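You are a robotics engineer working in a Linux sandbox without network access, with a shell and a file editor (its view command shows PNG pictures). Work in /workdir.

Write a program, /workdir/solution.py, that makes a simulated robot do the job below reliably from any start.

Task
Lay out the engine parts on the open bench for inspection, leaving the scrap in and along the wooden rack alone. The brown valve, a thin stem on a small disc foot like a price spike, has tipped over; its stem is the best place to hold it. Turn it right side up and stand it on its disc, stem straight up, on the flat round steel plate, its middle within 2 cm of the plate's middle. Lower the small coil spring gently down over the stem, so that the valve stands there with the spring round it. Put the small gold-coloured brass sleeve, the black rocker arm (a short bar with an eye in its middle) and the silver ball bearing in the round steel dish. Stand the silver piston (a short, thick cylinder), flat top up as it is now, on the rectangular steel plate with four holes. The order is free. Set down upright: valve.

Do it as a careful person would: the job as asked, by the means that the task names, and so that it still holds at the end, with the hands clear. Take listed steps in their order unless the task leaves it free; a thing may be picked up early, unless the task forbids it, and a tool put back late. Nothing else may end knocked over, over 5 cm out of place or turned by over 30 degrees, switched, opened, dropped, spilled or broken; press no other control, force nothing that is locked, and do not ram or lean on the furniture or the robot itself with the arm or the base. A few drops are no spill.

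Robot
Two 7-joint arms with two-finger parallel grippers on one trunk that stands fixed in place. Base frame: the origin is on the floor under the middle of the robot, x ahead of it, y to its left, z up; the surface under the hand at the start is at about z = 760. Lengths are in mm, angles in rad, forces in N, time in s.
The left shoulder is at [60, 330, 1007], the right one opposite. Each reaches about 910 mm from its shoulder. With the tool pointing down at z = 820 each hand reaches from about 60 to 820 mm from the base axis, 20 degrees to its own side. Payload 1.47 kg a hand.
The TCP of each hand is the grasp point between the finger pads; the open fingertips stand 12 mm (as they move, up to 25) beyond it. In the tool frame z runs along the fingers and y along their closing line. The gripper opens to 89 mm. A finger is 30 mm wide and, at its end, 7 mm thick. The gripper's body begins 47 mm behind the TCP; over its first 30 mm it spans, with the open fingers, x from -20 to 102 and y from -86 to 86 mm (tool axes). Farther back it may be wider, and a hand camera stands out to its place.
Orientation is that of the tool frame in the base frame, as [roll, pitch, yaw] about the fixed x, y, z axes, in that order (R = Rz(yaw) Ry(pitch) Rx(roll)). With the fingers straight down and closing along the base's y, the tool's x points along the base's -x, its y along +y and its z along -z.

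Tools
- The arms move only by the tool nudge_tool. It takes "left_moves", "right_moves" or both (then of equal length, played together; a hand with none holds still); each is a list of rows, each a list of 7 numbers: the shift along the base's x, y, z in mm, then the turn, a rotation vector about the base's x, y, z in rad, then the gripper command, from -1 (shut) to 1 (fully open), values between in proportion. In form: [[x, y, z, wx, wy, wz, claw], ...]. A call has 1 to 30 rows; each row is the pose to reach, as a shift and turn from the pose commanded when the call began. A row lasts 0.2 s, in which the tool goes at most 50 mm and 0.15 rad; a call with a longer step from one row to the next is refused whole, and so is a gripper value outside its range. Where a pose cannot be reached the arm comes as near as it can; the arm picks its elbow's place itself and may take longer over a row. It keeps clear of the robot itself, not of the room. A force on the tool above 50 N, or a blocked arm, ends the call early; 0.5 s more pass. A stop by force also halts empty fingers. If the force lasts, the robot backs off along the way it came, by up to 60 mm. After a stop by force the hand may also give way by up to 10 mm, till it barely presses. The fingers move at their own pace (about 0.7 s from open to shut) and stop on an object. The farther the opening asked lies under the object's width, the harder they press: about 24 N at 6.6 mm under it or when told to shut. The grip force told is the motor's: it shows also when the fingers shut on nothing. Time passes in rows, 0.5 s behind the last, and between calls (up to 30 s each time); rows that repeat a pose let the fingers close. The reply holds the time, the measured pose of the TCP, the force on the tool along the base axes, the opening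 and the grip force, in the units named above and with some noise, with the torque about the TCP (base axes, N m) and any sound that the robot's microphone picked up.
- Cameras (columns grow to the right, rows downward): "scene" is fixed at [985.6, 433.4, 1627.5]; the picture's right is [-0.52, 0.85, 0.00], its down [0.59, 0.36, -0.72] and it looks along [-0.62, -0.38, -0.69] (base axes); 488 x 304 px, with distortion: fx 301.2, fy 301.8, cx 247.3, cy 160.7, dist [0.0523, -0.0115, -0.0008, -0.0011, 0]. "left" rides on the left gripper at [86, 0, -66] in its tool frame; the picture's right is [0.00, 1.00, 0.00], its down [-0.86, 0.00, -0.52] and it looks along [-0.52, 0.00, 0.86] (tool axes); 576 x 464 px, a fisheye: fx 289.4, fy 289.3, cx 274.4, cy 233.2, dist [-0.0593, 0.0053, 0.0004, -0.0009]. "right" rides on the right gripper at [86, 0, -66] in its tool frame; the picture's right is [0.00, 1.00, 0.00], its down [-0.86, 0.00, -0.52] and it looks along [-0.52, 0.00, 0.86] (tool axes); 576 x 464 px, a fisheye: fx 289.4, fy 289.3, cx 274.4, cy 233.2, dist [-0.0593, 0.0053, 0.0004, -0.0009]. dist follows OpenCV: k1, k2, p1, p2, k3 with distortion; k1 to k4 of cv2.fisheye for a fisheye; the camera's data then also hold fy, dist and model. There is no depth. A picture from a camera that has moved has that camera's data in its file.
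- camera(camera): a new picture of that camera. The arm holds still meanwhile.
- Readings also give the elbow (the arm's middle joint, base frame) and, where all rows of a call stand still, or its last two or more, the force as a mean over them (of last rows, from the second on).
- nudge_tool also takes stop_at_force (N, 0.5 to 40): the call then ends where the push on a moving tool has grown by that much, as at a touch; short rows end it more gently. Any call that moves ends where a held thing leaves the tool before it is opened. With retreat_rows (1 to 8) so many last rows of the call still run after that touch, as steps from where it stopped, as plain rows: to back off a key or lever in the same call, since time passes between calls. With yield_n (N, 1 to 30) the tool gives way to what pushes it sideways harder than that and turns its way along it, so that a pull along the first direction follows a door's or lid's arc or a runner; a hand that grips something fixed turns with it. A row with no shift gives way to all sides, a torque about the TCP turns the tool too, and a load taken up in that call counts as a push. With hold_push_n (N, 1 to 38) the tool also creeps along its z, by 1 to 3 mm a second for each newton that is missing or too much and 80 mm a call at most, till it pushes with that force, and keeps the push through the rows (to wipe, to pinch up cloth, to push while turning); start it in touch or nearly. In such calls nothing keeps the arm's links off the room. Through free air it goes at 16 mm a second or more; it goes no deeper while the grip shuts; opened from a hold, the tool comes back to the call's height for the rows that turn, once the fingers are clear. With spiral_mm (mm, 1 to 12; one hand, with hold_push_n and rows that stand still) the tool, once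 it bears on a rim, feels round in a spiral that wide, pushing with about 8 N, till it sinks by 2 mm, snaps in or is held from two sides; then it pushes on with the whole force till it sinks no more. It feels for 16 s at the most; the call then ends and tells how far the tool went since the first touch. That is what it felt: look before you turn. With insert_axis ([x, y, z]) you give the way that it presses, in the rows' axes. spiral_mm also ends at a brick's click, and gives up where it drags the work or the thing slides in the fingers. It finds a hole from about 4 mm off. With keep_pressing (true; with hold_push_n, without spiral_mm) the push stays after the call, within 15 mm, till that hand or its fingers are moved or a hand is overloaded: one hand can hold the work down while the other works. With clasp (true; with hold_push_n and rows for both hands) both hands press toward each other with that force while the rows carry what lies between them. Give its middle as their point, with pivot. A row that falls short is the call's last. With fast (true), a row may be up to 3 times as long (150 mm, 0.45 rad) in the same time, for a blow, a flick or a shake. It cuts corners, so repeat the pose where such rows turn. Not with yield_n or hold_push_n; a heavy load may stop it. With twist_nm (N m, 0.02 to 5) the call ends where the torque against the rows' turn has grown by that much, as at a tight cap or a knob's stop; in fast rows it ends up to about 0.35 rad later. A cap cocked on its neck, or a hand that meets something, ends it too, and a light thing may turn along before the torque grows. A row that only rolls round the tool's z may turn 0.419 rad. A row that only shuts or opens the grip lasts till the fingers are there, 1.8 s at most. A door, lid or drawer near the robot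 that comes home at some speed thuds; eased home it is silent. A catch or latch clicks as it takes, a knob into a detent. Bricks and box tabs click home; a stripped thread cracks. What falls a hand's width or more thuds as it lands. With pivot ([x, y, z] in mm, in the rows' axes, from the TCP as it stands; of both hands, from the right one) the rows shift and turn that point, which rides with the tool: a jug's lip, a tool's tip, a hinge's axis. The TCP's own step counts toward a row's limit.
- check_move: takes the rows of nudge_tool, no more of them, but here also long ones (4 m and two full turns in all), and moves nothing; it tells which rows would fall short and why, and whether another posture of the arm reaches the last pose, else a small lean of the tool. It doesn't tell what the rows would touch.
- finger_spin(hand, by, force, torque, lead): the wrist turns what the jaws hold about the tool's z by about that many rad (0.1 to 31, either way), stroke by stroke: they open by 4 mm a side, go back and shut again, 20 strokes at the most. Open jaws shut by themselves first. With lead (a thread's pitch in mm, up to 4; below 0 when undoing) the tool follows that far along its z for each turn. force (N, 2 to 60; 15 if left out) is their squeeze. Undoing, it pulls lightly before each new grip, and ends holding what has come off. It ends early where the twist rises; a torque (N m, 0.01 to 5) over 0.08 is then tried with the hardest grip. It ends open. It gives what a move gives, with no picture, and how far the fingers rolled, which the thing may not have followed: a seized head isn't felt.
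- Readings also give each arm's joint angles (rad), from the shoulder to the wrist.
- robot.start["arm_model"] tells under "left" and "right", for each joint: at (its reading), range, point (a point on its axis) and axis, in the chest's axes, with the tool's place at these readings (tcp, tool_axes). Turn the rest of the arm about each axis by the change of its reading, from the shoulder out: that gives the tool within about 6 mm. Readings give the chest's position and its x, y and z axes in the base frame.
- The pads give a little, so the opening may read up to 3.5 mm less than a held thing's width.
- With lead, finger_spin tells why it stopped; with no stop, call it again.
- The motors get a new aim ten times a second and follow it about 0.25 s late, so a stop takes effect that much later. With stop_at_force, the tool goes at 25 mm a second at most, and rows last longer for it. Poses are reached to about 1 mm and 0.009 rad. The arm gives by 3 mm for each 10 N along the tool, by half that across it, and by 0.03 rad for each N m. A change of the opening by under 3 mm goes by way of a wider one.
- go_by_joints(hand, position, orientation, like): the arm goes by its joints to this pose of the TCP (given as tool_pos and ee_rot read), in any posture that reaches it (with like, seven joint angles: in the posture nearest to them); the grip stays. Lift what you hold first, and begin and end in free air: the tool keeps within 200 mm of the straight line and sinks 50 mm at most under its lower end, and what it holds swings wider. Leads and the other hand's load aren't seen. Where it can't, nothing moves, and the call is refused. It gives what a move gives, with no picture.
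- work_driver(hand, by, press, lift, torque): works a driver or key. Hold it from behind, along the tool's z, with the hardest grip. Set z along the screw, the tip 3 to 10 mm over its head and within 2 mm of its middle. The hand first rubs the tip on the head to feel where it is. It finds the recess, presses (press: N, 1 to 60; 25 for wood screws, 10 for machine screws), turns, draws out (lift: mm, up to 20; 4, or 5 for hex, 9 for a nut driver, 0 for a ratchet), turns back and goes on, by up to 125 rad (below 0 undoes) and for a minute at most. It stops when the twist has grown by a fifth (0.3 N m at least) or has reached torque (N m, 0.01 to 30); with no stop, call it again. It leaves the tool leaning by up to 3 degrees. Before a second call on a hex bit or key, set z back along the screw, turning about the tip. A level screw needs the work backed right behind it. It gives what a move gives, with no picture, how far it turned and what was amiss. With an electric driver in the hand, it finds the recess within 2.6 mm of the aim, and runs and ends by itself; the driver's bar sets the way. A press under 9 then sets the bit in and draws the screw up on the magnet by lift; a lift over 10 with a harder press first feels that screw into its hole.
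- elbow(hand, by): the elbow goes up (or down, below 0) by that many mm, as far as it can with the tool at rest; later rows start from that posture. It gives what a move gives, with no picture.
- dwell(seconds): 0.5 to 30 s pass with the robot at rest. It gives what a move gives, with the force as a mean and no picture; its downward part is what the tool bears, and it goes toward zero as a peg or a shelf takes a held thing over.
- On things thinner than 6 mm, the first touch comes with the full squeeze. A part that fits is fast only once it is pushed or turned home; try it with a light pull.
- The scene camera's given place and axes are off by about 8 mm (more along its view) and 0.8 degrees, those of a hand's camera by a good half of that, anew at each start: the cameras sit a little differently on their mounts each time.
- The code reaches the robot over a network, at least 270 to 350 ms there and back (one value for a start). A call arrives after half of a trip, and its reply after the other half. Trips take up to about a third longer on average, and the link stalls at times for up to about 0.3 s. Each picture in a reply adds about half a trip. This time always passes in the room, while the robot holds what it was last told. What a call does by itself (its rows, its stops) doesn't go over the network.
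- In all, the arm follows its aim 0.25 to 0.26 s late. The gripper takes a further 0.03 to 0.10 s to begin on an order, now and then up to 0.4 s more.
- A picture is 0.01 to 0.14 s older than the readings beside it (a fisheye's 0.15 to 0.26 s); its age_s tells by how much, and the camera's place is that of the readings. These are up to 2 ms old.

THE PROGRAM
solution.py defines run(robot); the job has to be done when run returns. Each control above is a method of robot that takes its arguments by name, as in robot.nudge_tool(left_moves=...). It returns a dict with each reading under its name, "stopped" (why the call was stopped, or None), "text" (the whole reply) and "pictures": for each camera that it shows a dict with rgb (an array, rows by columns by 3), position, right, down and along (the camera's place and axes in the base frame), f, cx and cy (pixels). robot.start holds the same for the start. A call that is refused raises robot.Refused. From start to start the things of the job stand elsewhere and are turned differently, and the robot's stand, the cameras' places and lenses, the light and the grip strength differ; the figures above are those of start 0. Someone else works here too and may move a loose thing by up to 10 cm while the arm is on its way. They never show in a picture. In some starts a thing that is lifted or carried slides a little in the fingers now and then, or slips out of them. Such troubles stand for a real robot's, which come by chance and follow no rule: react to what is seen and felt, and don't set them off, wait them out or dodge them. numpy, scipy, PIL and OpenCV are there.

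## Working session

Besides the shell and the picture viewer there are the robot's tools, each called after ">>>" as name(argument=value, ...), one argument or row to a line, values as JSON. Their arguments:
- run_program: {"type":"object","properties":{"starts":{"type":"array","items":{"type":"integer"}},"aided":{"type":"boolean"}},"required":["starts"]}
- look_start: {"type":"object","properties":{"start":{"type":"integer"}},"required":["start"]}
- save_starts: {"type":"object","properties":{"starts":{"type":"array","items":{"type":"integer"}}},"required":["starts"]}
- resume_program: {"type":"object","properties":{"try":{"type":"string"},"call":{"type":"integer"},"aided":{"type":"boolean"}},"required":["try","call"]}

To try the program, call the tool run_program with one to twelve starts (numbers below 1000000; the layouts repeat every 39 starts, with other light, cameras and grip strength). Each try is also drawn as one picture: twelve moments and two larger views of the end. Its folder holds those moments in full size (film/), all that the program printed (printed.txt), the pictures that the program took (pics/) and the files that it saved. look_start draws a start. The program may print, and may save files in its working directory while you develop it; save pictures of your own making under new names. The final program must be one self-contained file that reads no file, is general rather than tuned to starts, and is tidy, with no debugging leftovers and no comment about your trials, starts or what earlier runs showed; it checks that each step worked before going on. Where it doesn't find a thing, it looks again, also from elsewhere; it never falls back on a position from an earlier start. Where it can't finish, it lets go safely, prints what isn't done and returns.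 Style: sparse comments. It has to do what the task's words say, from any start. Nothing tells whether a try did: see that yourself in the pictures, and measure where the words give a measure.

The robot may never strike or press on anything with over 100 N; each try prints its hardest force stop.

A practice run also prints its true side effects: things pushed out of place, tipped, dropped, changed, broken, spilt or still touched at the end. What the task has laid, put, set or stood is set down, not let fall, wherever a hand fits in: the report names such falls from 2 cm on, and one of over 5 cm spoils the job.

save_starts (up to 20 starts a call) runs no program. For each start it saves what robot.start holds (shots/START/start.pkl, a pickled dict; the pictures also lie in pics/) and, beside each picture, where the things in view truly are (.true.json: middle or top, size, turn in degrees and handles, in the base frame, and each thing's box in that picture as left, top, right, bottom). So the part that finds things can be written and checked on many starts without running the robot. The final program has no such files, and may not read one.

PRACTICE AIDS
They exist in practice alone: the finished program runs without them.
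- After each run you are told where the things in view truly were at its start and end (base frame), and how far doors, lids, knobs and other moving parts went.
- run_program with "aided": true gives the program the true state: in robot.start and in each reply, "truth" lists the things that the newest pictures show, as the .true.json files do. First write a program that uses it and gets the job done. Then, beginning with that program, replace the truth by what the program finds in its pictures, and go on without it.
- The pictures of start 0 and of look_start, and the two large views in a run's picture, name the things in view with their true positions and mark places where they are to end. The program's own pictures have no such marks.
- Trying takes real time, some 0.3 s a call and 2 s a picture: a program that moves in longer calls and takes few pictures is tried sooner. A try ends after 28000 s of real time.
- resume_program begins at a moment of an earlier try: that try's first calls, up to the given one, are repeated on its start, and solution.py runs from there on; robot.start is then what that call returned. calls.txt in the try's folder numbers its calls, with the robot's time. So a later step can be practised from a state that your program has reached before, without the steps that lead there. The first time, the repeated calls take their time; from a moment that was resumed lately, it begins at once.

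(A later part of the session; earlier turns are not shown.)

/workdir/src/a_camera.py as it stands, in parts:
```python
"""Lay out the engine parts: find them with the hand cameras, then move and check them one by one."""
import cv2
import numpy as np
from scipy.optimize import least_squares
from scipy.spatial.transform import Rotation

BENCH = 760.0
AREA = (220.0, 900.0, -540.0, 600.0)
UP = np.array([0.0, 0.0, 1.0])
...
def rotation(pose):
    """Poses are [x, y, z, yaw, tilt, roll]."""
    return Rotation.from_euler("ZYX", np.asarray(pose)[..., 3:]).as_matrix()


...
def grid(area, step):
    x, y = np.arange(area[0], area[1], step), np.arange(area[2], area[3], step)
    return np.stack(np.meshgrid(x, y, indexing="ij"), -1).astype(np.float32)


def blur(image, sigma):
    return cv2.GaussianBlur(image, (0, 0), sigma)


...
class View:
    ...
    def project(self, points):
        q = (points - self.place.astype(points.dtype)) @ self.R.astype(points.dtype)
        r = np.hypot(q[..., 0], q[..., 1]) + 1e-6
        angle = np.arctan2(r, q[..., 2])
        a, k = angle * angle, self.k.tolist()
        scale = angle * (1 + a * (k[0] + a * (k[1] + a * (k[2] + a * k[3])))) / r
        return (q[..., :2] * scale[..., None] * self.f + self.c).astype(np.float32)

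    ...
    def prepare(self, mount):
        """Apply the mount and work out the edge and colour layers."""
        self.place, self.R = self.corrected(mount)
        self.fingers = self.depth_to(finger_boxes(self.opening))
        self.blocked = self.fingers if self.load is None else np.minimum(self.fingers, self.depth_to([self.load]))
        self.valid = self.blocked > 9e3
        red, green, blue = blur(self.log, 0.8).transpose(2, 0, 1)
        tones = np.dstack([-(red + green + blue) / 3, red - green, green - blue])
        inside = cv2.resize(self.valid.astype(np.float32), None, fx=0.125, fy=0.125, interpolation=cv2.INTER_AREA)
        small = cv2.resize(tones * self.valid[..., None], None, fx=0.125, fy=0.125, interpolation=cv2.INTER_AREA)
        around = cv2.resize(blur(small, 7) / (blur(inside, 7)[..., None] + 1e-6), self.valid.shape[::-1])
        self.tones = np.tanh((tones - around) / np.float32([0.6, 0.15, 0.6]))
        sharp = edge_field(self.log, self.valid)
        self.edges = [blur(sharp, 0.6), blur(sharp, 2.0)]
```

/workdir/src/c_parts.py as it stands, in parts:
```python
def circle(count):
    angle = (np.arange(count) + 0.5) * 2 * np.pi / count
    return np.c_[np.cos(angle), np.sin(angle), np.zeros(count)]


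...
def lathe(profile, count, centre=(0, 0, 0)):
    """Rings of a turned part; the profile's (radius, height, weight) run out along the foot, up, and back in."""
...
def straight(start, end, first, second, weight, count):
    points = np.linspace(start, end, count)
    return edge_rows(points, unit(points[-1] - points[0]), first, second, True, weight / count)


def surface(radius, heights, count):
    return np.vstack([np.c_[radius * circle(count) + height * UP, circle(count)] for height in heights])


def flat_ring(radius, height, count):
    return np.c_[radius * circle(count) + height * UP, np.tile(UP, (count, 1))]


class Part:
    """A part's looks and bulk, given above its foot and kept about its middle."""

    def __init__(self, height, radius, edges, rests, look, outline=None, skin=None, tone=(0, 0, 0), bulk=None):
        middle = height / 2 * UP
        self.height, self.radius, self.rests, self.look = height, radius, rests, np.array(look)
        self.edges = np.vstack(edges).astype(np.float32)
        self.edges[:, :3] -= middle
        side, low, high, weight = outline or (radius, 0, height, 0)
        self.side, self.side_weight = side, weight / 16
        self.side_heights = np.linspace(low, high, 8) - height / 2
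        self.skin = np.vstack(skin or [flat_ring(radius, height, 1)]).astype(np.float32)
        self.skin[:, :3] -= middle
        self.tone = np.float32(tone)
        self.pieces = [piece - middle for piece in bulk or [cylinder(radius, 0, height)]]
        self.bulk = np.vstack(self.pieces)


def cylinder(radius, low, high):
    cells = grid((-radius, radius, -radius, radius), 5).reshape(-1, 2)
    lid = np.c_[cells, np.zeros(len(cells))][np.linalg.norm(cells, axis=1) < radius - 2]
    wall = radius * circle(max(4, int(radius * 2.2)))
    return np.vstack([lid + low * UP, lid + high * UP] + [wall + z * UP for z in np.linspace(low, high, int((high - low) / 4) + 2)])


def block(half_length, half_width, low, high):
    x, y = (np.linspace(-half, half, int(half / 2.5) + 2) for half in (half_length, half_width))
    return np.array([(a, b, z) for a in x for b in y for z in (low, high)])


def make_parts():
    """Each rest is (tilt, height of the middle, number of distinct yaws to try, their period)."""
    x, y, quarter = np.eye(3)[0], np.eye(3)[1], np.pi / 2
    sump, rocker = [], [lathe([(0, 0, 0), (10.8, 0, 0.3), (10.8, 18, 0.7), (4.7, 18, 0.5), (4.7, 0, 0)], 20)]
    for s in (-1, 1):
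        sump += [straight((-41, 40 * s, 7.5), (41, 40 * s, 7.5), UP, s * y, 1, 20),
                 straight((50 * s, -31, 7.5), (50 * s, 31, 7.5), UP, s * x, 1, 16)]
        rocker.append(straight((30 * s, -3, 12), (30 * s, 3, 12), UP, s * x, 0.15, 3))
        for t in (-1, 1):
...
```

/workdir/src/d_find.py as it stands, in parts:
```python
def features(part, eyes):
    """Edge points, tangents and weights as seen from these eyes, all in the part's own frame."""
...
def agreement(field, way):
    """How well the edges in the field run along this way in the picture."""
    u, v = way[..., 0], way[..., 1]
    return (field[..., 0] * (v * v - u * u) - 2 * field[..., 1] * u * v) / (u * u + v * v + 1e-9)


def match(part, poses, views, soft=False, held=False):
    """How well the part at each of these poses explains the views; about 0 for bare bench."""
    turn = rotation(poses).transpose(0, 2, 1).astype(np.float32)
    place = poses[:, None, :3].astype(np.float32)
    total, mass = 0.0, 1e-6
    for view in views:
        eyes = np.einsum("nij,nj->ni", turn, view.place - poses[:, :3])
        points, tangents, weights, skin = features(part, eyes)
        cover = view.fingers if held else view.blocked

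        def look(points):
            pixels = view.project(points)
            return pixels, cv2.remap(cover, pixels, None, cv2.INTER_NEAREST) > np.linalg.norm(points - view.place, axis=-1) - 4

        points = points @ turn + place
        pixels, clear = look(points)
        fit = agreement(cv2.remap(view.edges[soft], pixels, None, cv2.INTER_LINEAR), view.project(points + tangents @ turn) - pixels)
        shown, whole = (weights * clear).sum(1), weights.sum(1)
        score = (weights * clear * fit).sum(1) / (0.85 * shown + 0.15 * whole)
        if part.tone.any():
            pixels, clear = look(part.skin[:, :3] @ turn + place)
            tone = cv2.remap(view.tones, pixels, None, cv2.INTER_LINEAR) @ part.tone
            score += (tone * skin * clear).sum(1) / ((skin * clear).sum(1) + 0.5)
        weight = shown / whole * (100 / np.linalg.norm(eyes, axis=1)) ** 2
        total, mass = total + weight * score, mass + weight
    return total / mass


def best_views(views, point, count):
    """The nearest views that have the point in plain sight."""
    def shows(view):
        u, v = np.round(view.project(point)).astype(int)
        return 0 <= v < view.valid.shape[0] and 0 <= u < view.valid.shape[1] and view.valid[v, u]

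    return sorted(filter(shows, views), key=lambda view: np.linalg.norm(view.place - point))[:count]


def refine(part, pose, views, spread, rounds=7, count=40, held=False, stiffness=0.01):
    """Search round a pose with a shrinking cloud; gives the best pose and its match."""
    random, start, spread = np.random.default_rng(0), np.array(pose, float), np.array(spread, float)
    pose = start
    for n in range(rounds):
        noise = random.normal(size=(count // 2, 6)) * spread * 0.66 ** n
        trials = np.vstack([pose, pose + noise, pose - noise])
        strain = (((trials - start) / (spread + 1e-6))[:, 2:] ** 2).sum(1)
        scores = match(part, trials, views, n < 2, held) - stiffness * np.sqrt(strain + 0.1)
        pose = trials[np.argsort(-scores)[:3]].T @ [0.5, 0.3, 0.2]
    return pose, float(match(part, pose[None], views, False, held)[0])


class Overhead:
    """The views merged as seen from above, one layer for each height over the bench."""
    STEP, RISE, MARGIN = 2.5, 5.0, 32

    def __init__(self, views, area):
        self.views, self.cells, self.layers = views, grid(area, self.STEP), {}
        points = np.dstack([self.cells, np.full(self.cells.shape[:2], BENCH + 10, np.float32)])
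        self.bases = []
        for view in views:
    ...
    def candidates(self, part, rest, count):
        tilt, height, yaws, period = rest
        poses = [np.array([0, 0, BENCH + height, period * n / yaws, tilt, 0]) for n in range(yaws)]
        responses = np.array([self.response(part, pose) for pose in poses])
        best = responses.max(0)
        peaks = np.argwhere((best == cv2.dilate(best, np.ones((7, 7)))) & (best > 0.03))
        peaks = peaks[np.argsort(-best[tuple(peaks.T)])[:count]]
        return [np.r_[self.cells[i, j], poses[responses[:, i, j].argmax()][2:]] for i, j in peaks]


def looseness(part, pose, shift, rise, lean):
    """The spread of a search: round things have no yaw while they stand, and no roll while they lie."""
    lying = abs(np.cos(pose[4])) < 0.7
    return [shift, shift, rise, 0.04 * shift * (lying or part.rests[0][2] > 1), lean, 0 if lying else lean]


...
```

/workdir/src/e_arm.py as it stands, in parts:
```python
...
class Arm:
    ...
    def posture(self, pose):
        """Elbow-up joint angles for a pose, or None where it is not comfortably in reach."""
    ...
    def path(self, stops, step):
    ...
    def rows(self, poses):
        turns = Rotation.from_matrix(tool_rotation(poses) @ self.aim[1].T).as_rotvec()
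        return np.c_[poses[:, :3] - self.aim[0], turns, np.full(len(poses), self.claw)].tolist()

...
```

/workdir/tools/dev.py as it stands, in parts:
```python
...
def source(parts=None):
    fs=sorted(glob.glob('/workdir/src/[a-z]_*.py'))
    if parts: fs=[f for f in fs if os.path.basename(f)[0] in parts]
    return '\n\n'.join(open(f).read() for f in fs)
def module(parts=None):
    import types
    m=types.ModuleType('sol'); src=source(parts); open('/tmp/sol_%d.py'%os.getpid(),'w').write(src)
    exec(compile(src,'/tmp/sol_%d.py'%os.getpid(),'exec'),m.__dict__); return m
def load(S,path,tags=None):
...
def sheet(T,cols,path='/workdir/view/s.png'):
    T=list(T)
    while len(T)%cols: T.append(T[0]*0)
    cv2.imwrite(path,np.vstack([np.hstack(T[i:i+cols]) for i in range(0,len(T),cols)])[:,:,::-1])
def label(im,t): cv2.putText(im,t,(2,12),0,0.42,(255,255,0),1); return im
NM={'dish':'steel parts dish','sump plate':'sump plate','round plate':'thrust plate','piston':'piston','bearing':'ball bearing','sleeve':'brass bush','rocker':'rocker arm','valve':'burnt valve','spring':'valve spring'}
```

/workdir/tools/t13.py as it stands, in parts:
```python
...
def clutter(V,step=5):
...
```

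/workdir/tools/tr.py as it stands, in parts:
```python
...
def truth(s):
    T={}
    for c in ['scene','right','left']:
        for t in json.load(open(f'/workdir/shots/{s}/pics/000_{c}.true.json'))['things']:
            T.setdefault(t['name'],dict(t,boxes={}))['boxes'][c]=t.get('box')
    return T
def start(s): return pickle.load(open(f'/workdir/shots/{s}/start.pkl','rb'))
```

View /workdir/view/s.png

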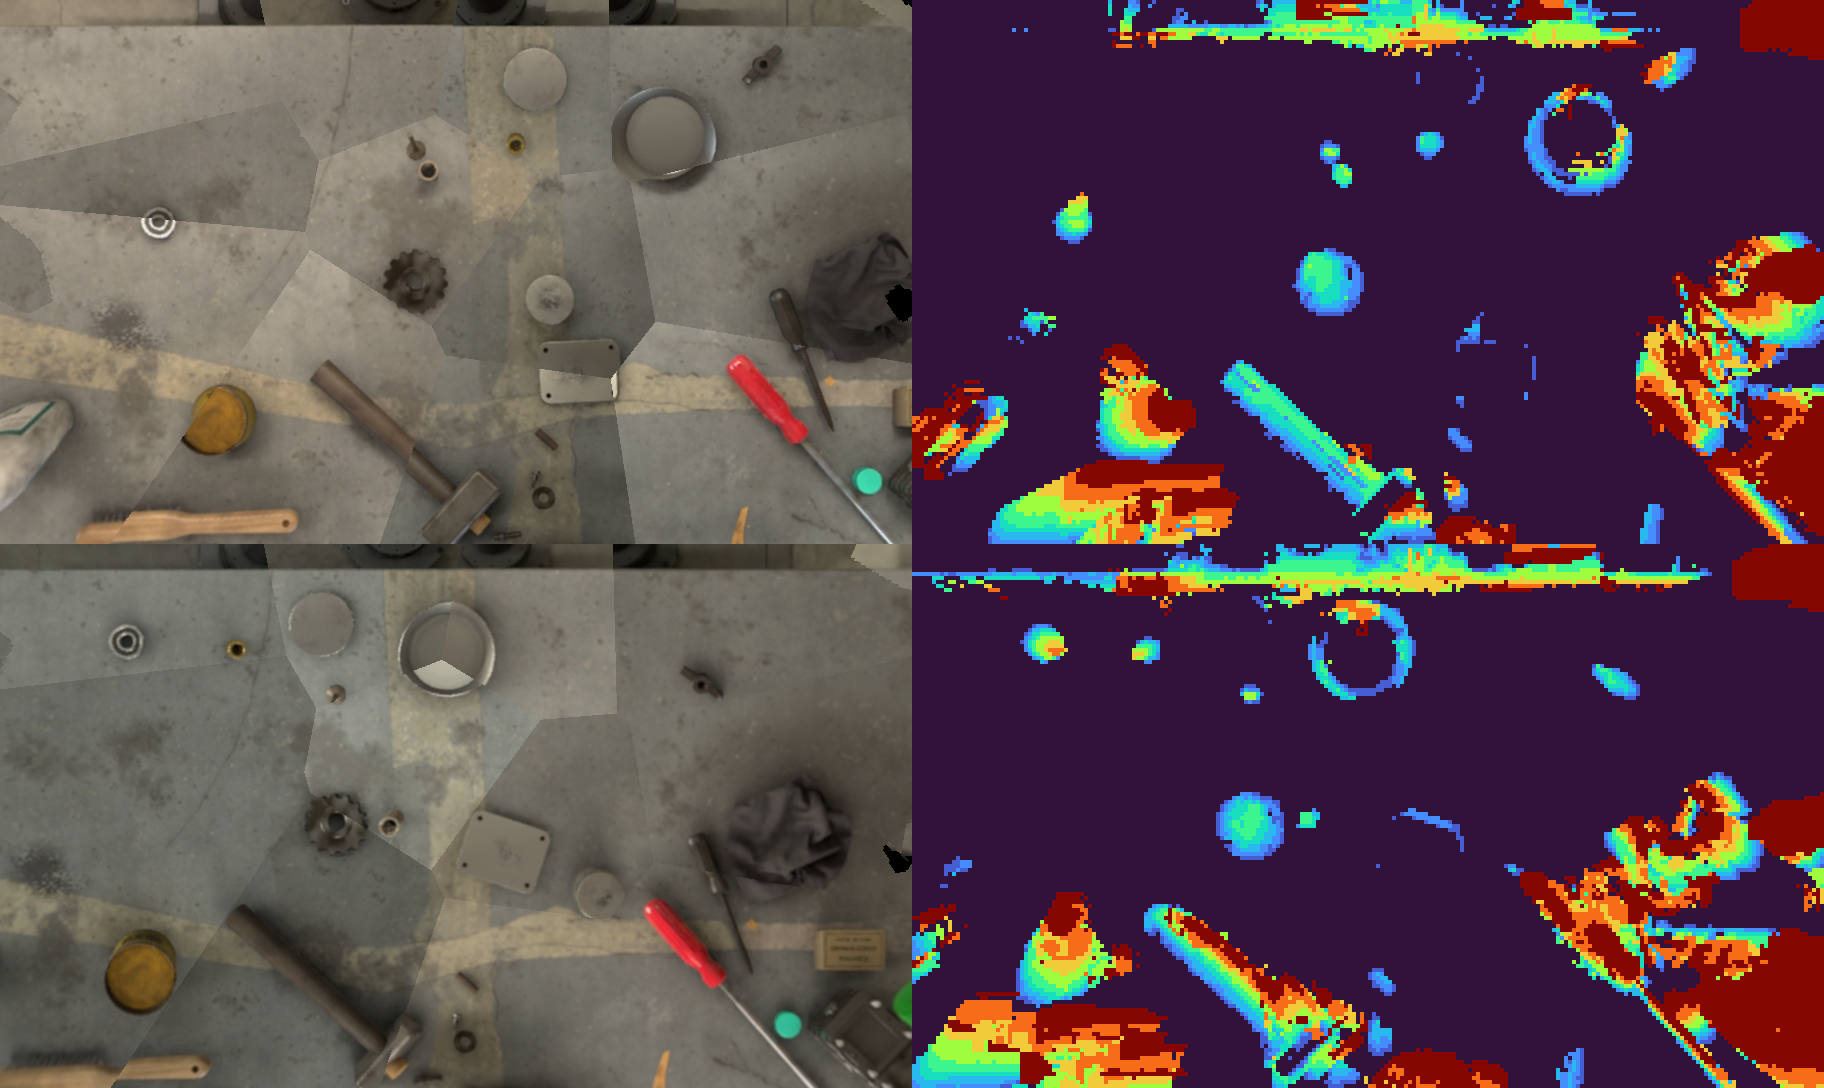

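```bash
cd /workdir; cat > tools/t14.py <<'E'
import sys; sys.path.insert(0,'/workdir/tools')
from dev import *
import json
from scipy.spatial.transform import Rotation
print({t['foot_top_z'][0] for f in glob.glob('shots/*/pics/000_scene.true.json') for t in json.load(open(f))['things'] if 'foot_top_z' in t})
for f in sorted(glob.glob('runs/007_*/log.pkl')):
    L=pickle.load(open(f,'rb')); last=None; prev={}
    for tag,r in L:
        if 'left_opening' in r: last=r
        k=tag.split(' ')[0]
        if k in('at','held','goal','near') and r.get('pictures'):
            h=list(r['pictures'])[0]; n=tag.split(' ',1)[1]; t=[t for t in r['truth'] if t['name']==n]
            if not t: continue
            R=Rotation.from_euler('xyz',last[h+'_ee_rot']).as_matrix(); rel=(np.array(t[0]['centre'])-last[h+'_tool_pos'])@R
            if k!='at' and n in prev and (np.linalg.norm((rel-prev[n][0])[[0,2]])>2.2 or t[0]['tilt']>2): print(f[9:16],n,k,(rel-prev[n][0]).round(1),t[0]['tilt'],last[h+'_opening'])
            prev[n]=(rel,k)
E
python3 tools/t14.py
```

```text
{760.0, 746.0, 772.0}
start39 brass bush goal [ 1.1 -0.2  9.2] 1 21.7
start59 rocker arm near [-0.5 -1.1  1.2] 3 21.7
start63 ball bearing near [0.9 0.2 0.6] 3 41.7
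```

```bash
cd /workdir; cat > tools/t15.py <<'E'
import sys; sys.path.insert(0,'/workdir/tools')
from dev import *
S=module('ace')
class R: start=pickle.load(open('shots/0/start.pkl','rb'))
a=S.Arm(R,'right')
for tilt,z in((0,790),(-.3,790),(-.45,790),(.3,790),(1.27,795),(1.41,805)):
    print('tilt',tilt,'  yaw-bearing from 0 to -2pi')
    for r in (220,260,300,350,420,500,580,650,700,750,800):
        print('%4d'%r,''.join('#' if a.posture(np.array([60+r,-330,z,-k*np.pi/12-1e-3,tilt,0])) is not None else '.' for k in range(24)),end=' |' if r not in(350,650,800) else '\n')
E
python3 tools/t15.py
```

```text
tilt 0   yaw-bearing from 0 to -2pi
 220 ........................ | 260 .####################### | 300 .####################### | 350 .#######################
 420 .####################### | 500 .####################### | 580 .####################### | 650 .#######################
 700 .####################### | 750 ........................ | 800 ........................
tilt -0.3   yaw-bearing from 0 to -2pi
 220 .......###########...... | 260 .....###############.... | 300 ...###################.. | 350 ...###################..
 420 ...###################.. | 500 ..#####################. | 580 .####################### | 650 .#########.....#########
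 700 .######...........###### | 750 .###.................### | 800 ........................
tilt -0.45   yaw-bearing from 0 to -2pi
 220 ......#############..... | 260 .....###############.... | 300 ...###################.. | 350 ...###################..
 420 ...###################.. | 500 ...###################.. | 580 ..#####################. | 650 ..######........#######.
 700 .######...........###### | 750 .####...............#### | 800 .#.....................#
tilt 0.3   yaw-bearing from 0 to -2pi
 220 ..####.............####. | 260 ..######.........######. | 300 ..########.....########. | 350 ..########.....########.
 420 ..########.....########. | 500 ..#########...#########. | 580 ..#####################. | 650 ...###################..
 700 ......#############..... | 750 .........#######........ | 800 ........................
tilt 1.27   yaw-bearing from 0 to -2pi
 220 ........................ | 260 ........................ | 300 ....##.............##... | 350 ...#####.........#####..
 420 ..#######.......#######. | 500 ....######.....######... | 580 .....######...######.... | 650 ......#####...#####.....
 700 .......#####.#####...... | 750 ........####.####....... | 800 .........###.###........
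tilt 1.41   yaw-bearing from 0 to -2pi
 220 ........................ | 260 ........................ | 300 ....##.............##... | 350 ...####...........####..
 420 ..######.........######. | 500 ....######.....######... | 580 ......####.....####..... | 650 .......####...####......
 700 .......####...####...... | 750 ........####.####....... | 800 .........###.###........
```

```bash
cd /workdir; cat tools/dishopt.py | head -30; python3 - <<'E'
p='src/c_parts.py'; s=open(p).read()
a=s.index("class Part:"); b=s.index("def cylinder(")
s=s[:a]+'''def slant(pose):
    """The angle between a part's own axis and the vertical."""
    return float(np.arccos(np.clip(np.cos(pose[4]) * np.cos(pose[5]), -1, 1)))


class Rest(NamedTuple):
    """A way for a part to lie, and its look then: edge fit, edge density, darkness, redness, yellowness."""
    look: tuple
    tilt: float = 0.0
    height: float = 0.0
    yaws: int = 1
    period: float = np.pi


class Part:
    """A part's edges, colour and bulk, given above its foot and kept about its middle."""

    def __init__(self, height, radius, edges, rests, outline=None, skin=None, tone=(0, 0, 0), bulk=None):
        middle = height / 2 * UP
        self.height, self.radius = height, radius
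        self.rests = [rest._replace(height=rest.height or height / 2) for rest in rests]
        self.edges = np.vstack(edges).astype(np.float32)
        self.edges[:, :3] -= middle
        side, low, high, weight = outline or (radius, 0, height, 0)
        self.side, self.side_weight = side, weight / 16
        self.side_heights = np.linspace(low, high, 8) - height / 2
        self.skin = np.vstack(skin or [flat_ring(radius, height, 1)]).astype(np.float32)
        self.skin[:, :3] -= middle
        self.tone = np.float32(tone)
        self.pieces = [piece - middle for piece in bulk or [cylinder(radius, 0, height)]]
        self.bulk = np.vstack(self.pieces)

    def rest(self, pose):
        return min(self.rests, key=lambda rest: abs(rest.tilt - slant(pose)))

    def body(self, pose):
        return self.bulk @ rotation(pose).T + pose[:3]

    def foot(self, pose):
        return self.body(pose)[:, 2].min()


'''+s[b:]
a=s.index("def make_parts():")
s=s[:a]+'''def sump_plate():
    x, y = np.eye(3)[:2]
    edges = [lathe([(9, 8, 0), (3, 8, 0.3), (3, 0, 0)], 6, (40 * s, 30 * t, 0)) for s in (-1, 1) for t in (-1, 1)]
    for s in (-1, 1):
        edges += [straight((-41, 40 * s, 7.5), (41, 40 * s, 7.5), UP, s * y, 1, 20),
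                  straight((50 * s, -31, 7.5), (50 * s, 31, 7.5), UP, s * x, 1, 16)]
    return Part(8, 64, edges, [Rest((0.56, 0.23, -0.1, 0.03, 0.01), yaws=24)], bulk=[block(50, 40, 0, 8)])


def rocker():
    x, y = np.eye(3)[:2]
    edges = [lathe([(0, 0, 0), (10.8, 0, 0.3), (10.8, 18, 0.7), (4.7, 18, 0.5), (4.7, 0, 0)], 20)]
    for s in (-1, 1):
        edges.append(straight((30 * s, -3, 12), (30 * s, 3, 12), UP, s * x, 0.15, 3))
        edges += [straight((13 * s, 5 * t, z), (28 * s, 5 * t, z), n * UP, t * y, 0.3, 5)
                  for t in (-1, 1) for z, n in ((12, 1), (3, -1))]
    skin = [np.c_[[(a, 0, 12) for a in (-27, -16, -13, 13, 16, 27)], np.tile(UP, (6, 1))], flat_ring(7.5, 18, 8)]
    bulk = [cylinder(10.8, 0, 18), block(30, 5, 3, 13)] + [block(2, 2, 21, 22) + 22 * s * x for s in (-1, 1)]
    return Part(18, 31, edges, [Rest((0.43, 0.52, 0.58, 0.32, 0.05), yaws=16)], (10.8, 3, 16, 0.2), skin, (0.4, 0.2, 0), bulk)


def dish():
    edges = [lathe([(0, 0, 0), (50, 0, 0), (61.5, 25.5, 1), (60, 25.5, 0), (48.6, 2, 1), (0, 2, 0)], 64)]
    wall = [(48.5 + (z - 4) * 0.55) * circle(110) + z * UP for z in (7, 11, 16, 21, 26)]
    return Part(26, 62, edges, [Rest((0.53, 0.3, 0, 0.07, 0.02))], bulk=[cylinder(48, 0, 4)] + wall)


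def round_plate():
    edges = [lathe([(0, 0, 0), (39.4, 0, 0.3), (39.2, 5.6, 1), (0, 5.6, 0)], 64)]
    return Part(6, 39.5, edges, [Rest((0.48, 0.22, -0.1, 0.09, 0))])


def piston():
    grooves = [(26, z, 0.25) for z in (31, 33, 35, 37, 39, 41)]
    edges = [lathe([(0, 38, 0), (22, 38, 0), (22, 0, 0.8), (26, 0, 0.8)] + grooves + [(25.8, 45, 1.3), (0, 45, 0)], 32)]
    rests = [Rest((0.29, 0.33, -0.05, 0.04, 0.02)), Rest((0.32, 0.44, -0.1, 0.04, 0.03), np.pi / 2, 26, 24, 2 * np.pi),
             Rest((0.5, 0.48, 0.25, 0.08, 0.04), np.pi)]
    return Part(45, 26, edges, rests, (26, 3, 42, 0.8))


def bearing():
    edges = [lathe([(0, 0, 0), (21, 0, 0.5), (20.7, 12, 1), (16.8, 12, 1), (11.3, 12, 1), (8.3, 12, 1), (8.3, 0, 0)], 28)]
    return Part(12, 21, edges, [Rest((0.64, 0.63, 0.15, 0.06, 0.02))])


def sleeve():
    edges = [lathe([(7, 9, 0), (7, 0, 0.7), (10.8, 0, 1), (10.8, 20, 1), (7, 20, 0.7), (7, 11, 0)], 24)]
    rests = [Rest((0.55, 0.68, 0.4, 0.65, 0.52)), Rest((0.43, 0.62, 0.3, 0.58, 0.5), np.pi / 2, 10.8, 8)]
    return Part(20, 10.8, edges, rests, (10.8, 2, 18, 0.7), [flat_ring(9, 20, 8), surface(9.5, (5, 10, 15), 8)], (0, 0, 0.6))


def spring():
    coils = [(11.3, z, 0.2) for z in np.arange(3, 34, 3.7)]
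    edges = [lathe([(8.4, 9, 0), (8.4, 0, 0.5), (11.3, 0, 0.7)] + coils + [(11.3, 36, 0.7), (8.4, 36, 0.5), (8.4, 27, 0)], 20)]
    rests = [Rest((0.31, 0.52, 0.3, 0.36, 0.11)), Rest((0.31, 0.48, 0.32, 0.33, 0.1), np.pi / 2, 11.5, 12)]
    skin = [flat_ring(10, 36, 8), surface(10, (6, 14, 22, 30), 6)]
    return Part(36, 11.5, edges, rests, (11.5, 3, 33, 0.5), skin, (0, 0.2, -0.1))


def valve():
    edges = [lathe([(0, 0, 0), (12.2, 0, 0.5), (12.2, 2, 0.6), (3, 6, 0), (2.5, 70, 0.15), (0, 70, 0)], 24)]
    rests = [Rest((0.47, 0.55, 0.36, 0.38, 0.1)), Rest((0.5, 0.55, 0.25, 0.38, 0.1), np.pi / 2 + 0.14, 7.3, 36, 2 * np.pi)]
    skin = [flat_ring(8, 3, 6), surface(0.3, np.linspace(12, 66, 7), 4)]
    return Part(70, 12.2, edges, rests, (2.5, 12, 67, 2), skin, (0.15, 0.3, 0), [cylinder(12.2, 0, 4), cylinder(2.5, 4, 70)])


def stem():
    """What shows of the valve above the spring."""
    edges = [lathe([(2.5, 0, 0), (2.5, 70, 0.3), (0, 70, 0)], 24)]
    return Part(70, 2.5, edges, [Rest((0.45, 0.65, 0.3, 0.36, 0.1))], (2.5, 47, 68, 2),
                [surface(0.3, np.linspace(48, 68, 5), 4)], (0.15, 0.3, 0), [cylinder(2.5, 45, 70)])


PARTS = {"dish": dish(), "sump plate": sump_plate(), "round plate": round_plate(), "bearing": bearing(),
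         "sleeve": sleeve(), "rocker": rocker(), "spring": spring(), "valve": valve(), "piston": piston()}
STEM = stem()
'''
open(p,'w').write(s)

p='src/a_camera.py'; s=open(p).read()
s=s.replace('''import cv2
import numpy as np
from scipy.optimize import least_squares
''','''from typing import NamedTuple

import cv2
import numpy as np
from scipy.ndimage import maximum_filter1d
from scipy.optimize import least_squares
from scipy.spatial import cKDTree
''')
open(p,'w').write(s)

p='src/d_find.py'; s=open(p).read()
a=s.index("def match("); b=s.index("def best_views(")
s=s[:a]+'''def evidence(part, poses, view, soft, held):
    """For each pose: the fit and weight of its edge samples, their weight if none were hidden, and its colour's fit."""
    turn = rotation(poses).transpose(0, 2, 1).astype(np.float32)
    place = poses[:, None, :3].astype(np.float32)
    eyes = np.einsum("nij,nj->ni", turn, view.place - poses[:, :3])
    points, tangents, weights, skin = features(part, eyes)
    weights = weights * (100 / np.linalg.norm(eyes, axis=1)[:, None]) ** 2 / weights.sum(1)[:, None]

    def look(points):
        pixels = view.project(points)
        cover = cv2.remap(view.fingers if held else view.blocked, pixels, None, cv2.INTER_NEAREST)
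        return pixels, cover > np.linalg.norm(points - view.place, axis=-1) - 4

    points = points @ turn + place
    pixels, clear = look(points)
    fit = agreement(cv2.remap(view.edges[soft], pixels, None, cv2.INTER_LINEAR), view.project(points + tangents @ turn) - pixels)
    colour = 0.0
    if part.tone.any():
        pixels, bare = look(part.skin[:, :3] @ turn + place)
        tone = cv2.remap(view.tones, pixels, None, cv2.INTER_LINEAR) @ part.tone
        colour = (tone * skin * bare).sum(1) / ((skin * bare).sum(1) + 0.5)
    return fit, weights * clear, weights.sum(1), colour


def match(part, poses, views, soft=False, held=False):
    """How well the part at each of these poses explains the views; about 0 for bare bench."""
    total, mass = 0.0, 1e-6
    for view in views:
        fit, weights, whole, colour = evidence(part, poses, view, soft, held)
        shown = weights.sum(1)
        total, mass = total + shown * ((weights * fit).sum(1) / (0.85 * shown + 0.15 * whole) + colour), mass + shown
    return total / mass


def likeness(part, pose, views):
    """About 1 where the edges fit all round, the colours are the part's and it is no piece of something larger."""
    fits, weights, looks, shares = 0.0, 0.0, [], []
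    for view in views:
        outside = np.ones(view.valid.shape, np.uint8)
        for piece in part.pieces:
            corners = np.round(view.project(piece @ rotation(pose).T + pose[:3])).astype(np.int32)
            cv2.fillConvexPoly(outside, cv2.convexHull(corners), 0)
        gap = cv2.distanceTransform(outside, cv2.DIST_L2, 3) * np.linalg.norm(view.place - pose[:3]) / view.f[0]
        inside, around = (gap == 0) & view.valid, (gap > 3) & (gap < 11) & view.valid
        fit, weight = (rows[0] for rows in evidence(part, pose[None], view, False, False)[:2])
        if min(inside.sum(), around.sum()) > 10 and weight.any():
            fits, weights = fits + weight * fit, weights + weight
            looks.append(np.r_[view.busy[around].mean(), view.busy[inside].mean(), view.tones[inside].mean(0)])
            shares.append(weight.sum())
    if not looks:
        return -1.0
    tenth = np.minimum(np.cumsum(weights) / weights.sum() * 10, 9.5).astype(int)
    weakest = np.sort(np.bincount(tenth, fits, 10) / (np.bincount(tenth, weights, 10) + 1e-9))[:4].mean()
    look, usual = np.average(looks, 0, shares), part.rest(pose).look
    unlike = (((look[1:] - usual[1:]) / [0.14, 0.3, 0.14, 0.08]) ** 2).sum()
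    edges = (fits.sum() / weights.sum() + weakest) / 2 / usual[0]
    return float(min(edges, 1.1) - 0.3 * np.log1p(unlike) - 1.5 * max(look[0] - 0.35, 0))


'''+s[b:]
a=s.index("def refine("); b=s.index("class Overhead")
s=s[:a]+'''def refine(part, pose, views, shift, rise=0.0, lean=0.0, rounds=7, count=40, held=False):
    """Search round a pose with a shrinking cloud. Round things have no yaw while they stand, no roll while they lie."""
    lying = abs(np.cos(pose[4])) < 0.7
    spread = np.array([shift, shift, rise, 0.04 * shift * (lying or part.rests[0].yaws > 1), lean, 0 if lying else lean])
    random, start = np.random.default_rng(0), np.array(pose, float)
    for n in range(rounds):
        noise = random.normal(size=(count // 2, 6)) * spread * 0.66 ** n
        trials = np.vstack([pose, pose + noise, pose - noise])
        strain = np.sqrt((((trials - start) / (spread + 1e-6)) ** 2).sum(1) + 0.1)
        scores = match(part, trials, views, n < 2, held) - (0.025 if held else 0.008) * strain
        pose = trials[np.argsort(-scores)[:3]].T @ [0.5, 0.3, 0.2]
    return pose


'''+s[b:]
s=s.replace('''        tilt, height, yaws, period = rest
        poses = [np.array([0, 0, BENCH + height, period * n / yaws, tilt, 0]) for n in range(yaws)]
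''','''        poses = [np.array([0, 0, BENCH + rest.height, rest.period * n / rest.yaws, rest.tilt, 0]) for n in range(rest.yaws)]
''')
a=s.index("def looseness(")
s=s[:a]+'''def clutter(views):
    """Points of the space in which no view sees bare bench; too many rather than too few."""
    cells, points, standing = grid(AREA, 8), [], True
    marks = [np.maximum((blur(view.busy, 2) - 0.42) / 0.15, np.linalg.norm(view.tones * [4.8, 3.2, 6], axis=-1) - 2.2)
             for view in views]
    for height in (6, 16, 26, 36, 48, 64, 84, 110, 140):
        layer = np.dstack([cells, np.full(cells.shape[:2], BENCH + height, np.float32)])
        total = mass = 0.05
        for view, mark in zip(views, marks):
            pixels = view.project(layer)
            weight = (cv2.remap(view.blocked, pixels, None, cv2.INTER_NEAREST) > 9e3) / ((layer - view.place) ** 2).sum(-1) * 9e4
            total, mass = total + weight * cv2.remap(mark.clip(-1, 1), pixels, None, cv2.INTER_LINEAR), mass + weight
        filled = (total / mass > 0.3) & standing
        standing = True if height < 10 else cv2.dilate(filled.astype(np.uint8), np.ones((3, 3))) > 0
        points.append(layer[filled])
    return np.vstack(points)
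'''
open(p,'w').write(s)
p='src/a_camera.py'; s=open(p).read()
s=s.replace('''        self.edges = [blur(sharp, 0.6), blur(sharp, 2.0)]
''','''        self.edges = [blur(sharp, 0.6), blur(sharp, 2.0)]
        self.busy = np.linalg.norm(self.edges[0], axis=-1)
''')
open(p,'w').write(s)
E
cat > src/f_bench.py <<'E'
DECKS = {"dish": (4, 50), "sump plate": (8, 55), "round plate": (6, 40), "bearing": (12, 20), "valve": (3, 7)}
GOALS = {"piston": "sump plate", "rocker": "dish", "bearing": "dish", "sleeve": "dish", "valve": "round plate", "spring": "valve"}


def apart(first, second):
    return float(np.hypot(*(first[:2] - second[:2])))


class Bench:
    """Where the parts are thought to be, and what else stands about."""

    def __init__(self):
        self.places, self.clutter = {}, np.zeros((0, 3))

    def floors(self, name, pose):
        """The heights of what a part could stand on here; DECKS gives each one's height and reach."""
        found = [BENCH]
        for other, (height, reach) in DECKS.items():
            place = self.places.get(other)
            if other != name and place is not None and slant(place) < 0.3 and apart(place, pose) < reach:
                found.append(PARTS[other].foot(place) + height)
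        return np.array(found)

    def settled(self, name, pose):
        """A pose that nearly rests on something is made to rest on it."""
        rest = PARTS[name].rest(pose)
        gaps = self.floors(name, pose) + rest.height - pose[2]
        gap = gaps[np.abs(gaps).argmin()]
        if abs(gap) > 4.5 or abs(slant(pose) - rest.tilt) > 0.06:
            return pose
        return np.r_[pose[:2], pose[2] + gap, pose[3], np.copysign(rest.tilt, pose[4]), 0]

    def threaded(self, pose):
        """Whether a valve at this pose has the spring round its stem."""
        coil = self.places.get("spring")
        return coil is not None and max(slant(coil), slant(pose)) < 0.3 and apart(coil, pose) < 8

    def model(self, name, pose):
        return STEM if name == "valve" and self.threaded(pose) else PARTS[name]

    def taken(self, name, pose):
        """Whether another part is known to fill this place."""
        return any(other in GOALS and other != name and {other, name} != {"spring", "valve"}
                   and apart(place, pose) < 0.5 * (PARTS[other].radius + PARTS[name].radius)
                   and abs(PARTS[other].foot(place) - PARTS[name].foot(pose)) < 8 for other, place in self.places.items())

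    def guesses(self, name, overhead):
        part = PARTS[name]
        for rest in part.rests:
            for pose in overhead.candidates(part, rest, 14 if name in GOALS else 4):
                for floor in self.floors(name, pose):
                    yield pose + np.r_[0, 0, floor - BENCH, 0, 0, 0]
        for other in {"valve": ("spring", "bearing"), "spring": ("round plate",)}.get(name, ()):
            if other in self.places:
                spot = self.places[other]
                yield np.r_[spot[:2], self.floors(name, spot).max() + part.height / 2, 0, 0, 0]

    def locate(self, name, overhead):
        """Search the views for a part; where it was last seen, less is asked of it."""
        known = self.places.pop(name, None)
        guesses = [(0.0, pose) for pose in self.guesses(name, overhead)] + [(0.3, known)] * (known is not None)
        best, winner = 0.55, None
        for bonus, pose in guesses:
            part, views = self.model(name, pose), best_views(overhead.views, pose[:3], 5)
            if views and (bonus or match(part, pose[None], views, True)[0] > 0.08):
                pose = refine(part, pose, views, 2.5, 2.5, rounds=5, count=24)
                value = likeness(part, pose, views) + bonus
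                if value > best and not self.taken(name, pose):
                    best, winner = value, (part, pose, views)
        if winner:
            self.places[name] = self.settled(name, refine(*winner, 1.5, 1.5, 0.04 * (name in GOALS)))

    def update(self, views):
        """Find anew every part that is missing or whose place these views show."""
        overhead = Overhead(views, AREA)
        for name in PARTS:
            if name not in self.places or len(best_views(views, self.places[name][:3], 2)) == 2:
                self.locate(name, overhead)

    def track(self, name, view, reach=9.0):
        """Correct a part's place by a close view; gives False where it is not there."""
        known = self.places[name]
        part = self.model(name, known)
        pose = refine(part, known, [view], 3.5)
        if apart(pose, known) > reach or likeness(part, pose, [view]) < 0.25:
            return False
        self.places[name] = pose
        return True

    def note_clutter(self, views):
        points = clutter(views)
        for name, place in self.places.items():
            gaps = cKDTree(PARTS[name].body(place)[:, :2]).query(points[:, :2])[0]
            points = points[gaps > 12 + 0.4 * (points[:, 2] - BENCH)]
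        self.clutter = points

    def in_place(self, name):
        if name not in self.places or GOALS[name] not in self.places:
            return False
        pose, goal = self.places[name], self.places[GOALS[name]]
        if GOALS[name] == "dish":
            return apart(pose, goal) < 48
        if name == "spring":
            return self.in_place("valve") and self.threaded(goal) and pose[2] < goal[2] - 5
        return slant(pose) < 0.15 and apart(pose, goal) < 13
E
cat > tools/e2.py <<'E'
import sys; sys.path.insert(0,'/workdir/tools')
from dev import *
import json
S=module('abcdf'); C=pickle.load(open('mounts2.pkl','rb'))
def one(f):
    s=int(f.split('start')[1].split('/')[0]); V=load(S,f,lambda t:t=='survey'); t0=time.process_time()
    for v in V: v.prepare(C[f][v.hand])
    B=S.Bench(); B.update(V); B.note_clutter(V); T=V[-1].truth; out='%2d %2.0fs'%(s,time.process_time()-t0)
    for n in S.PARTS:
        t=T[NM[n]]; p=B.places.get(n)
        if p is None: out+=' %s LOST'%n; continue
        e=S.apart(p,np.array(t['centre'])); dz=p[2]-t['centre'][2]+2*(n=='rocker'); dt=np.degrees(S.slant(p))-t['tilt']
        L=S.likeness(S.PARTS[n],p,S.best_views(V,p[:3],5))
        if e>2.2 or abs(dz)>1.5 or abs(dt)>3 or L<.75: out+=' | %s e%.1f dz%.1f dt%.0f L%.2f'%(n,e,dz,dt,L)
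    pickle.dump((B.places,B.clutter),open('/workdir/view/bench%d.pkl'%s,'wb'))
    return out
if __name__=='__main__':
    from multiprocessing import Pool
    cv2.setNumThreads(1)
    fs=[f for f in C if len(sys.argv)<2 or any('start%s/'%a in f for a in sys.argv[1:])]
    with Pool(2) as P:
        for o in P.imap(one,fs): print(o,flush=True)
E
export OMP_NUM_THREADS=1 OPENBLAS_NUM_THREADS=1; time python3 tools/e2.py 2>&1 | tail -40
```

```text
import numpy as np, itertools, sys
from scipy.optimize import differential_evolution
def rect(x0,x1,y0,y1,s=3):
    xs=np.linspace(x0,x1,int((x1-x0)/s)+2); ys=np.linspace(y0,y1,int((y1-y0)/s)+2)
    return np.r_[np.c_[xs,xs*0+y0],np.c_[xs,xs*0+y1],np.c_[ys*0+x0,ys],np.c_[ys*0+x1,ys]]
def circ(r): a=np.linspace(0,2*np.pi,40,endpoint=False); return r*np.c_[np.cos(a),np.sin(a)]
OUT={'r':np.r_[circ(11),rect(-30,30,-5,5)],'b':circ(21),'u':circ(10.7)}
HW={'r':11,'b':21,'u':10.7}
def sdf(k,P):
    if k=='r':
        q=np.abs(P)-[30,5]; d=np.linalg.norm(np.maximum(q,0),axis=-1)+np.minimum(q.max(-1),0)
        return np.minimum(d,np.linalg.norm(P,axis=-1)-11)
    return np.linalg.norm(P,axis=-1)-HW[k]
def R(a): return np.array([[np.cos(a),-np.sin(a)],[np.sin(a),np.cos(a)]])
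def clear(x,order,tip,show=False):
    ps=dict(zip('rbu',np.r_[x[0],0,x[1:]].reshape(3,3))); c={}
    for i,k in enumerate(order):
        p=ps[k]; O=OUT[k]@R(p[2]).T+p[:2]
        f=rect(-15,15,HW[k],HW[k]+7.5); F=np.r_[f,-f]@R(p[2]).T+p[:2]
        c[k+'wall']=48-np.linalg.norm(O,axis=1).max()+1.5
        c[k+'fwall']=48+0.5*tip[k]-np.linalg.norm(F,axis=1).max()+1.5
        for j in order[:i]:
            q=ps[j]
            c[k+j]=min(sdf(j,(O-q[:2])@R(q[2])).min(),np.linalg.norm(p[:2]-q[:2])-20); c[k+'f'+j]=sdf(j,(F-q[:2])@R(q[2])).min()
    if show: print({k:np.round(v,1) for k,v in ps.items()},{k:round(v,1) for k,v in c.items()})
    return min(c.values())
for order in ["rbu","bru","bur"]:
    tip={'r':2,'b':2,'u':8}
    r=differential_evolution(lambda x:-clear(x,order,tip),[(0,40),(0,np.pi),(-30,30),(-30,30),(0,np.pi),(-38,38),(-38,38),(0,np.pi)],seed=1,maxiter=150,popsize=12,tol=1e-3,polish=False)
    print(order,round(-r.fun,2)); clear(r.x,order,tip,True)
 0 31s
 1 33s
13 29s
16 32s | rocker e1.0 dz0.0 dt0 L0.70 | valve e1.2 dz-3.7 dt-5 L0.51
18 33s
23 29s | sleeve e0.6 dz0.8 dt90 L0.82
27 32s
29 29s | bearing e0.6 dz0.0 dt0 L0.52
33 32s bearing LOST valve LOST
35 30s | round plate e0.6 dz0.0 dt0 L0.64 bearing LOST
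 6 32s
 7 31s
39 35s
40 31s
46 35s
50 34s
53 34s
54 33s | spring e0.7 dz0.0 dt0 L0.63 | piston e0.7 dz0.5 dt0 L0.64
56 36s
57 36s
59 37s
60 35s
61 37s
63 32s
41 35s
43 30s piston LOST
47 34s | sleeve e1.2 dz0.0 dt-180 L1.04
58 32s
real	7m55.530s
user	15m29.432s
sys	0m4.052s
```

```bash
cd /workdir; cat > tools/dbg.py <<'E'
import sys; sys.path.insert(0,'/workdir/tools')
from dev import *
np.set_printoptions(precision=2,suppress=True,linewidth=200)
src=source('abcdf').replace("    return float(min(edges, 1.1)","    LAST[:]=[np.r_[fits.sum()/weights.sum(),weakest,look]]\n    return float(min(edges, 1.1)")+"\nLAST=[]"
import types; S=types.ModuleType('s'); exec(src,S.__dict__)
def crop(v,c,half=45,n=150,part=None,pose=None):
    u=v.project(np.array(c,float)); s=half*v.f[0]/np.linalg.norm(v.place-c); k=n/2/s
    im=cv2.warpAffine(v.rgb,np.array([[k,0,n/2-u[0]*k],[0,k,n/2-u[1]*k]]),(n,n),flags=cv2.INTER_CUBIC)
    if part is not None:
        R=S.rotation(pose); pts,_,w,_=S.features(part,((v.place-pose[:3])@R)[None])
        for q in (v.project(pts[0][w[0]>0]@R.T+pose[:3])-u)*k+n/2: cv2.circle(im,tuple(int(round(x)) for x in q),0,(0,255,0),1)
    return im
if __name__=='__main__':
    C=pickle.load(open('mounts2.pkl','rb')); T=[]
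    for a in sys.argv[1:]:
        s,n=a.split(':'); f=[k for k in C if 'start%s/'%s in k][0]; V=load(S,f,lambda t:t=='survey')
        for v in V: v.prepare(C[f][v.hand])
        t=V[-1].truth[NM[n]]; c=np.array(t['centre'],float); vs=S.best_views(V,c,5); p=S.PARTS[n]; best=None
        for rest in p.rests:
            ps=np.array([np.r_[c,y,np.radians(t['tilt']) if abs(np.radians(t['tilt'])-rest.tilt)<.5 else rest.tilt,0] for y in np.arange(0,6.28,.13)])
            q=S.refine(p,ps[S.match(p,ps,vs,True).argmax()],vs,2,2); L=S.likeness(p,q,vs); print(a,q,'L %.2f'%L,S.LAST[0],rest.look)
            if abs(np.radians(t['tilt'])-rest.tilt)<.5: best=q
        T+=[label(crop(v,c),a) for v in (vs+vs+vs)[:5]]+[crop(vs[0],c,part=p,pose=best)]
    sheet(T,6)
E
export OMP_NUM_THREADS=1 OPENBLAS_NUM_THREADS=1; python3 tools/dbg.py 16:valve 23:sleeve 29:bearing 33:bearing 33:valve 35:bearing 43:piston 2>&1 | tail -20
```

```text
16:valve [441.85  25.33 771.77   2.6    0.     0.  ] L -0.88 [-0.03 -0.07  0.31  0.38  0.13  0.   -0.03] (0.47, 0.55, 0.36, 0.38, 0.1)
16:valve [437.09  25.37 770.74   1.03   1.8    0.  ] L 0.77 [0.51 0.38 0.26 0.54 0.36 0.32 0.06] (0.5, 0.55, 0.25, 0.38, 0.1)
23:sleeve [ 460.27 -266.23  769.64    2.6     0.      0.  ] L 0.83 [0.63 0.49 0.24 0.7  0.52 0.53 0.51] (0.55, 0.68, 0.4, 0.65, 0.52)
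23:sleeve [ 460.55 -266.17  769.5     0.63    1.57    0.  ] L 0.72 [0.44 0.35 0.25 0.69 0.51 0.52 0.5 ] (0.43, 0.62, 0.3, 0.58, 0.5)
29:bearing [ 657.45 -328.02  764.75    4.42    0.      0.  ] L 0.55 [ 0.48  0.42  0.29  0.57  0.27  0.02 -0.02] (0.64, 0.63, 0.15, 0.06, 0.02)
33:bearing [463.54 -30.7  765.09   4.29   0.     0.  ] L 0.34 [0.41 0.22 0.3  0.59 0.29 0.14 0.03] (0.64, 0.63, 0.15, 0.06, 0.02)
33:valve [457.67 -18.43 805.85   1.04   0.     0.  ] L 0.68 [0.41 0.3  0.38 0.53 0.42 0.39 0.1 ] (0.47, 0.55, 0.36, 0.38, 0.1)
33:valve [457.95 -18.54 805.46   4.13   1.71   0.  ] L -0.52 [ 0.1  -0.01  0.31  0.38  0.2   0.1   0.01] (0.5, 0.55, 0.25, 0.38, 0.1)
35:bearing [ 645.43 -309.49  764.72    4.03    0.      0.  ] L 0.50 [ 0.54  0.46  0.31  0.58  0.23 -0.04 -0.06] (0.64, 0.63, 0.15, 0.06, 0.02)
43:piston [577.21 314.62 788.5    5.72   0.     0.  ] L 0.22 [ 0.16  0.08  0.27  0.44 -0.14 -0.03  0.03] (0.29, 0.33, -0.05, 0.04, 0.02)
43:piston [579.82 316.16 787.76   4.76   1.57   0.  ] L 0.81 [ 0.35  0.21  0.25  0.46 -0.19 -0.02  0.04] (0.32, 0.44, -0.1, 0.04, 0.03)
43:piston [578.05 318.55 785.88   0.26   3.14   0.  ] L -0.05 [ 0.19  0.1   0.27  0.45 -0.12 -0.02  0.04] (0.5, 0.48, 0.25, 0.08, 0.04)
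```

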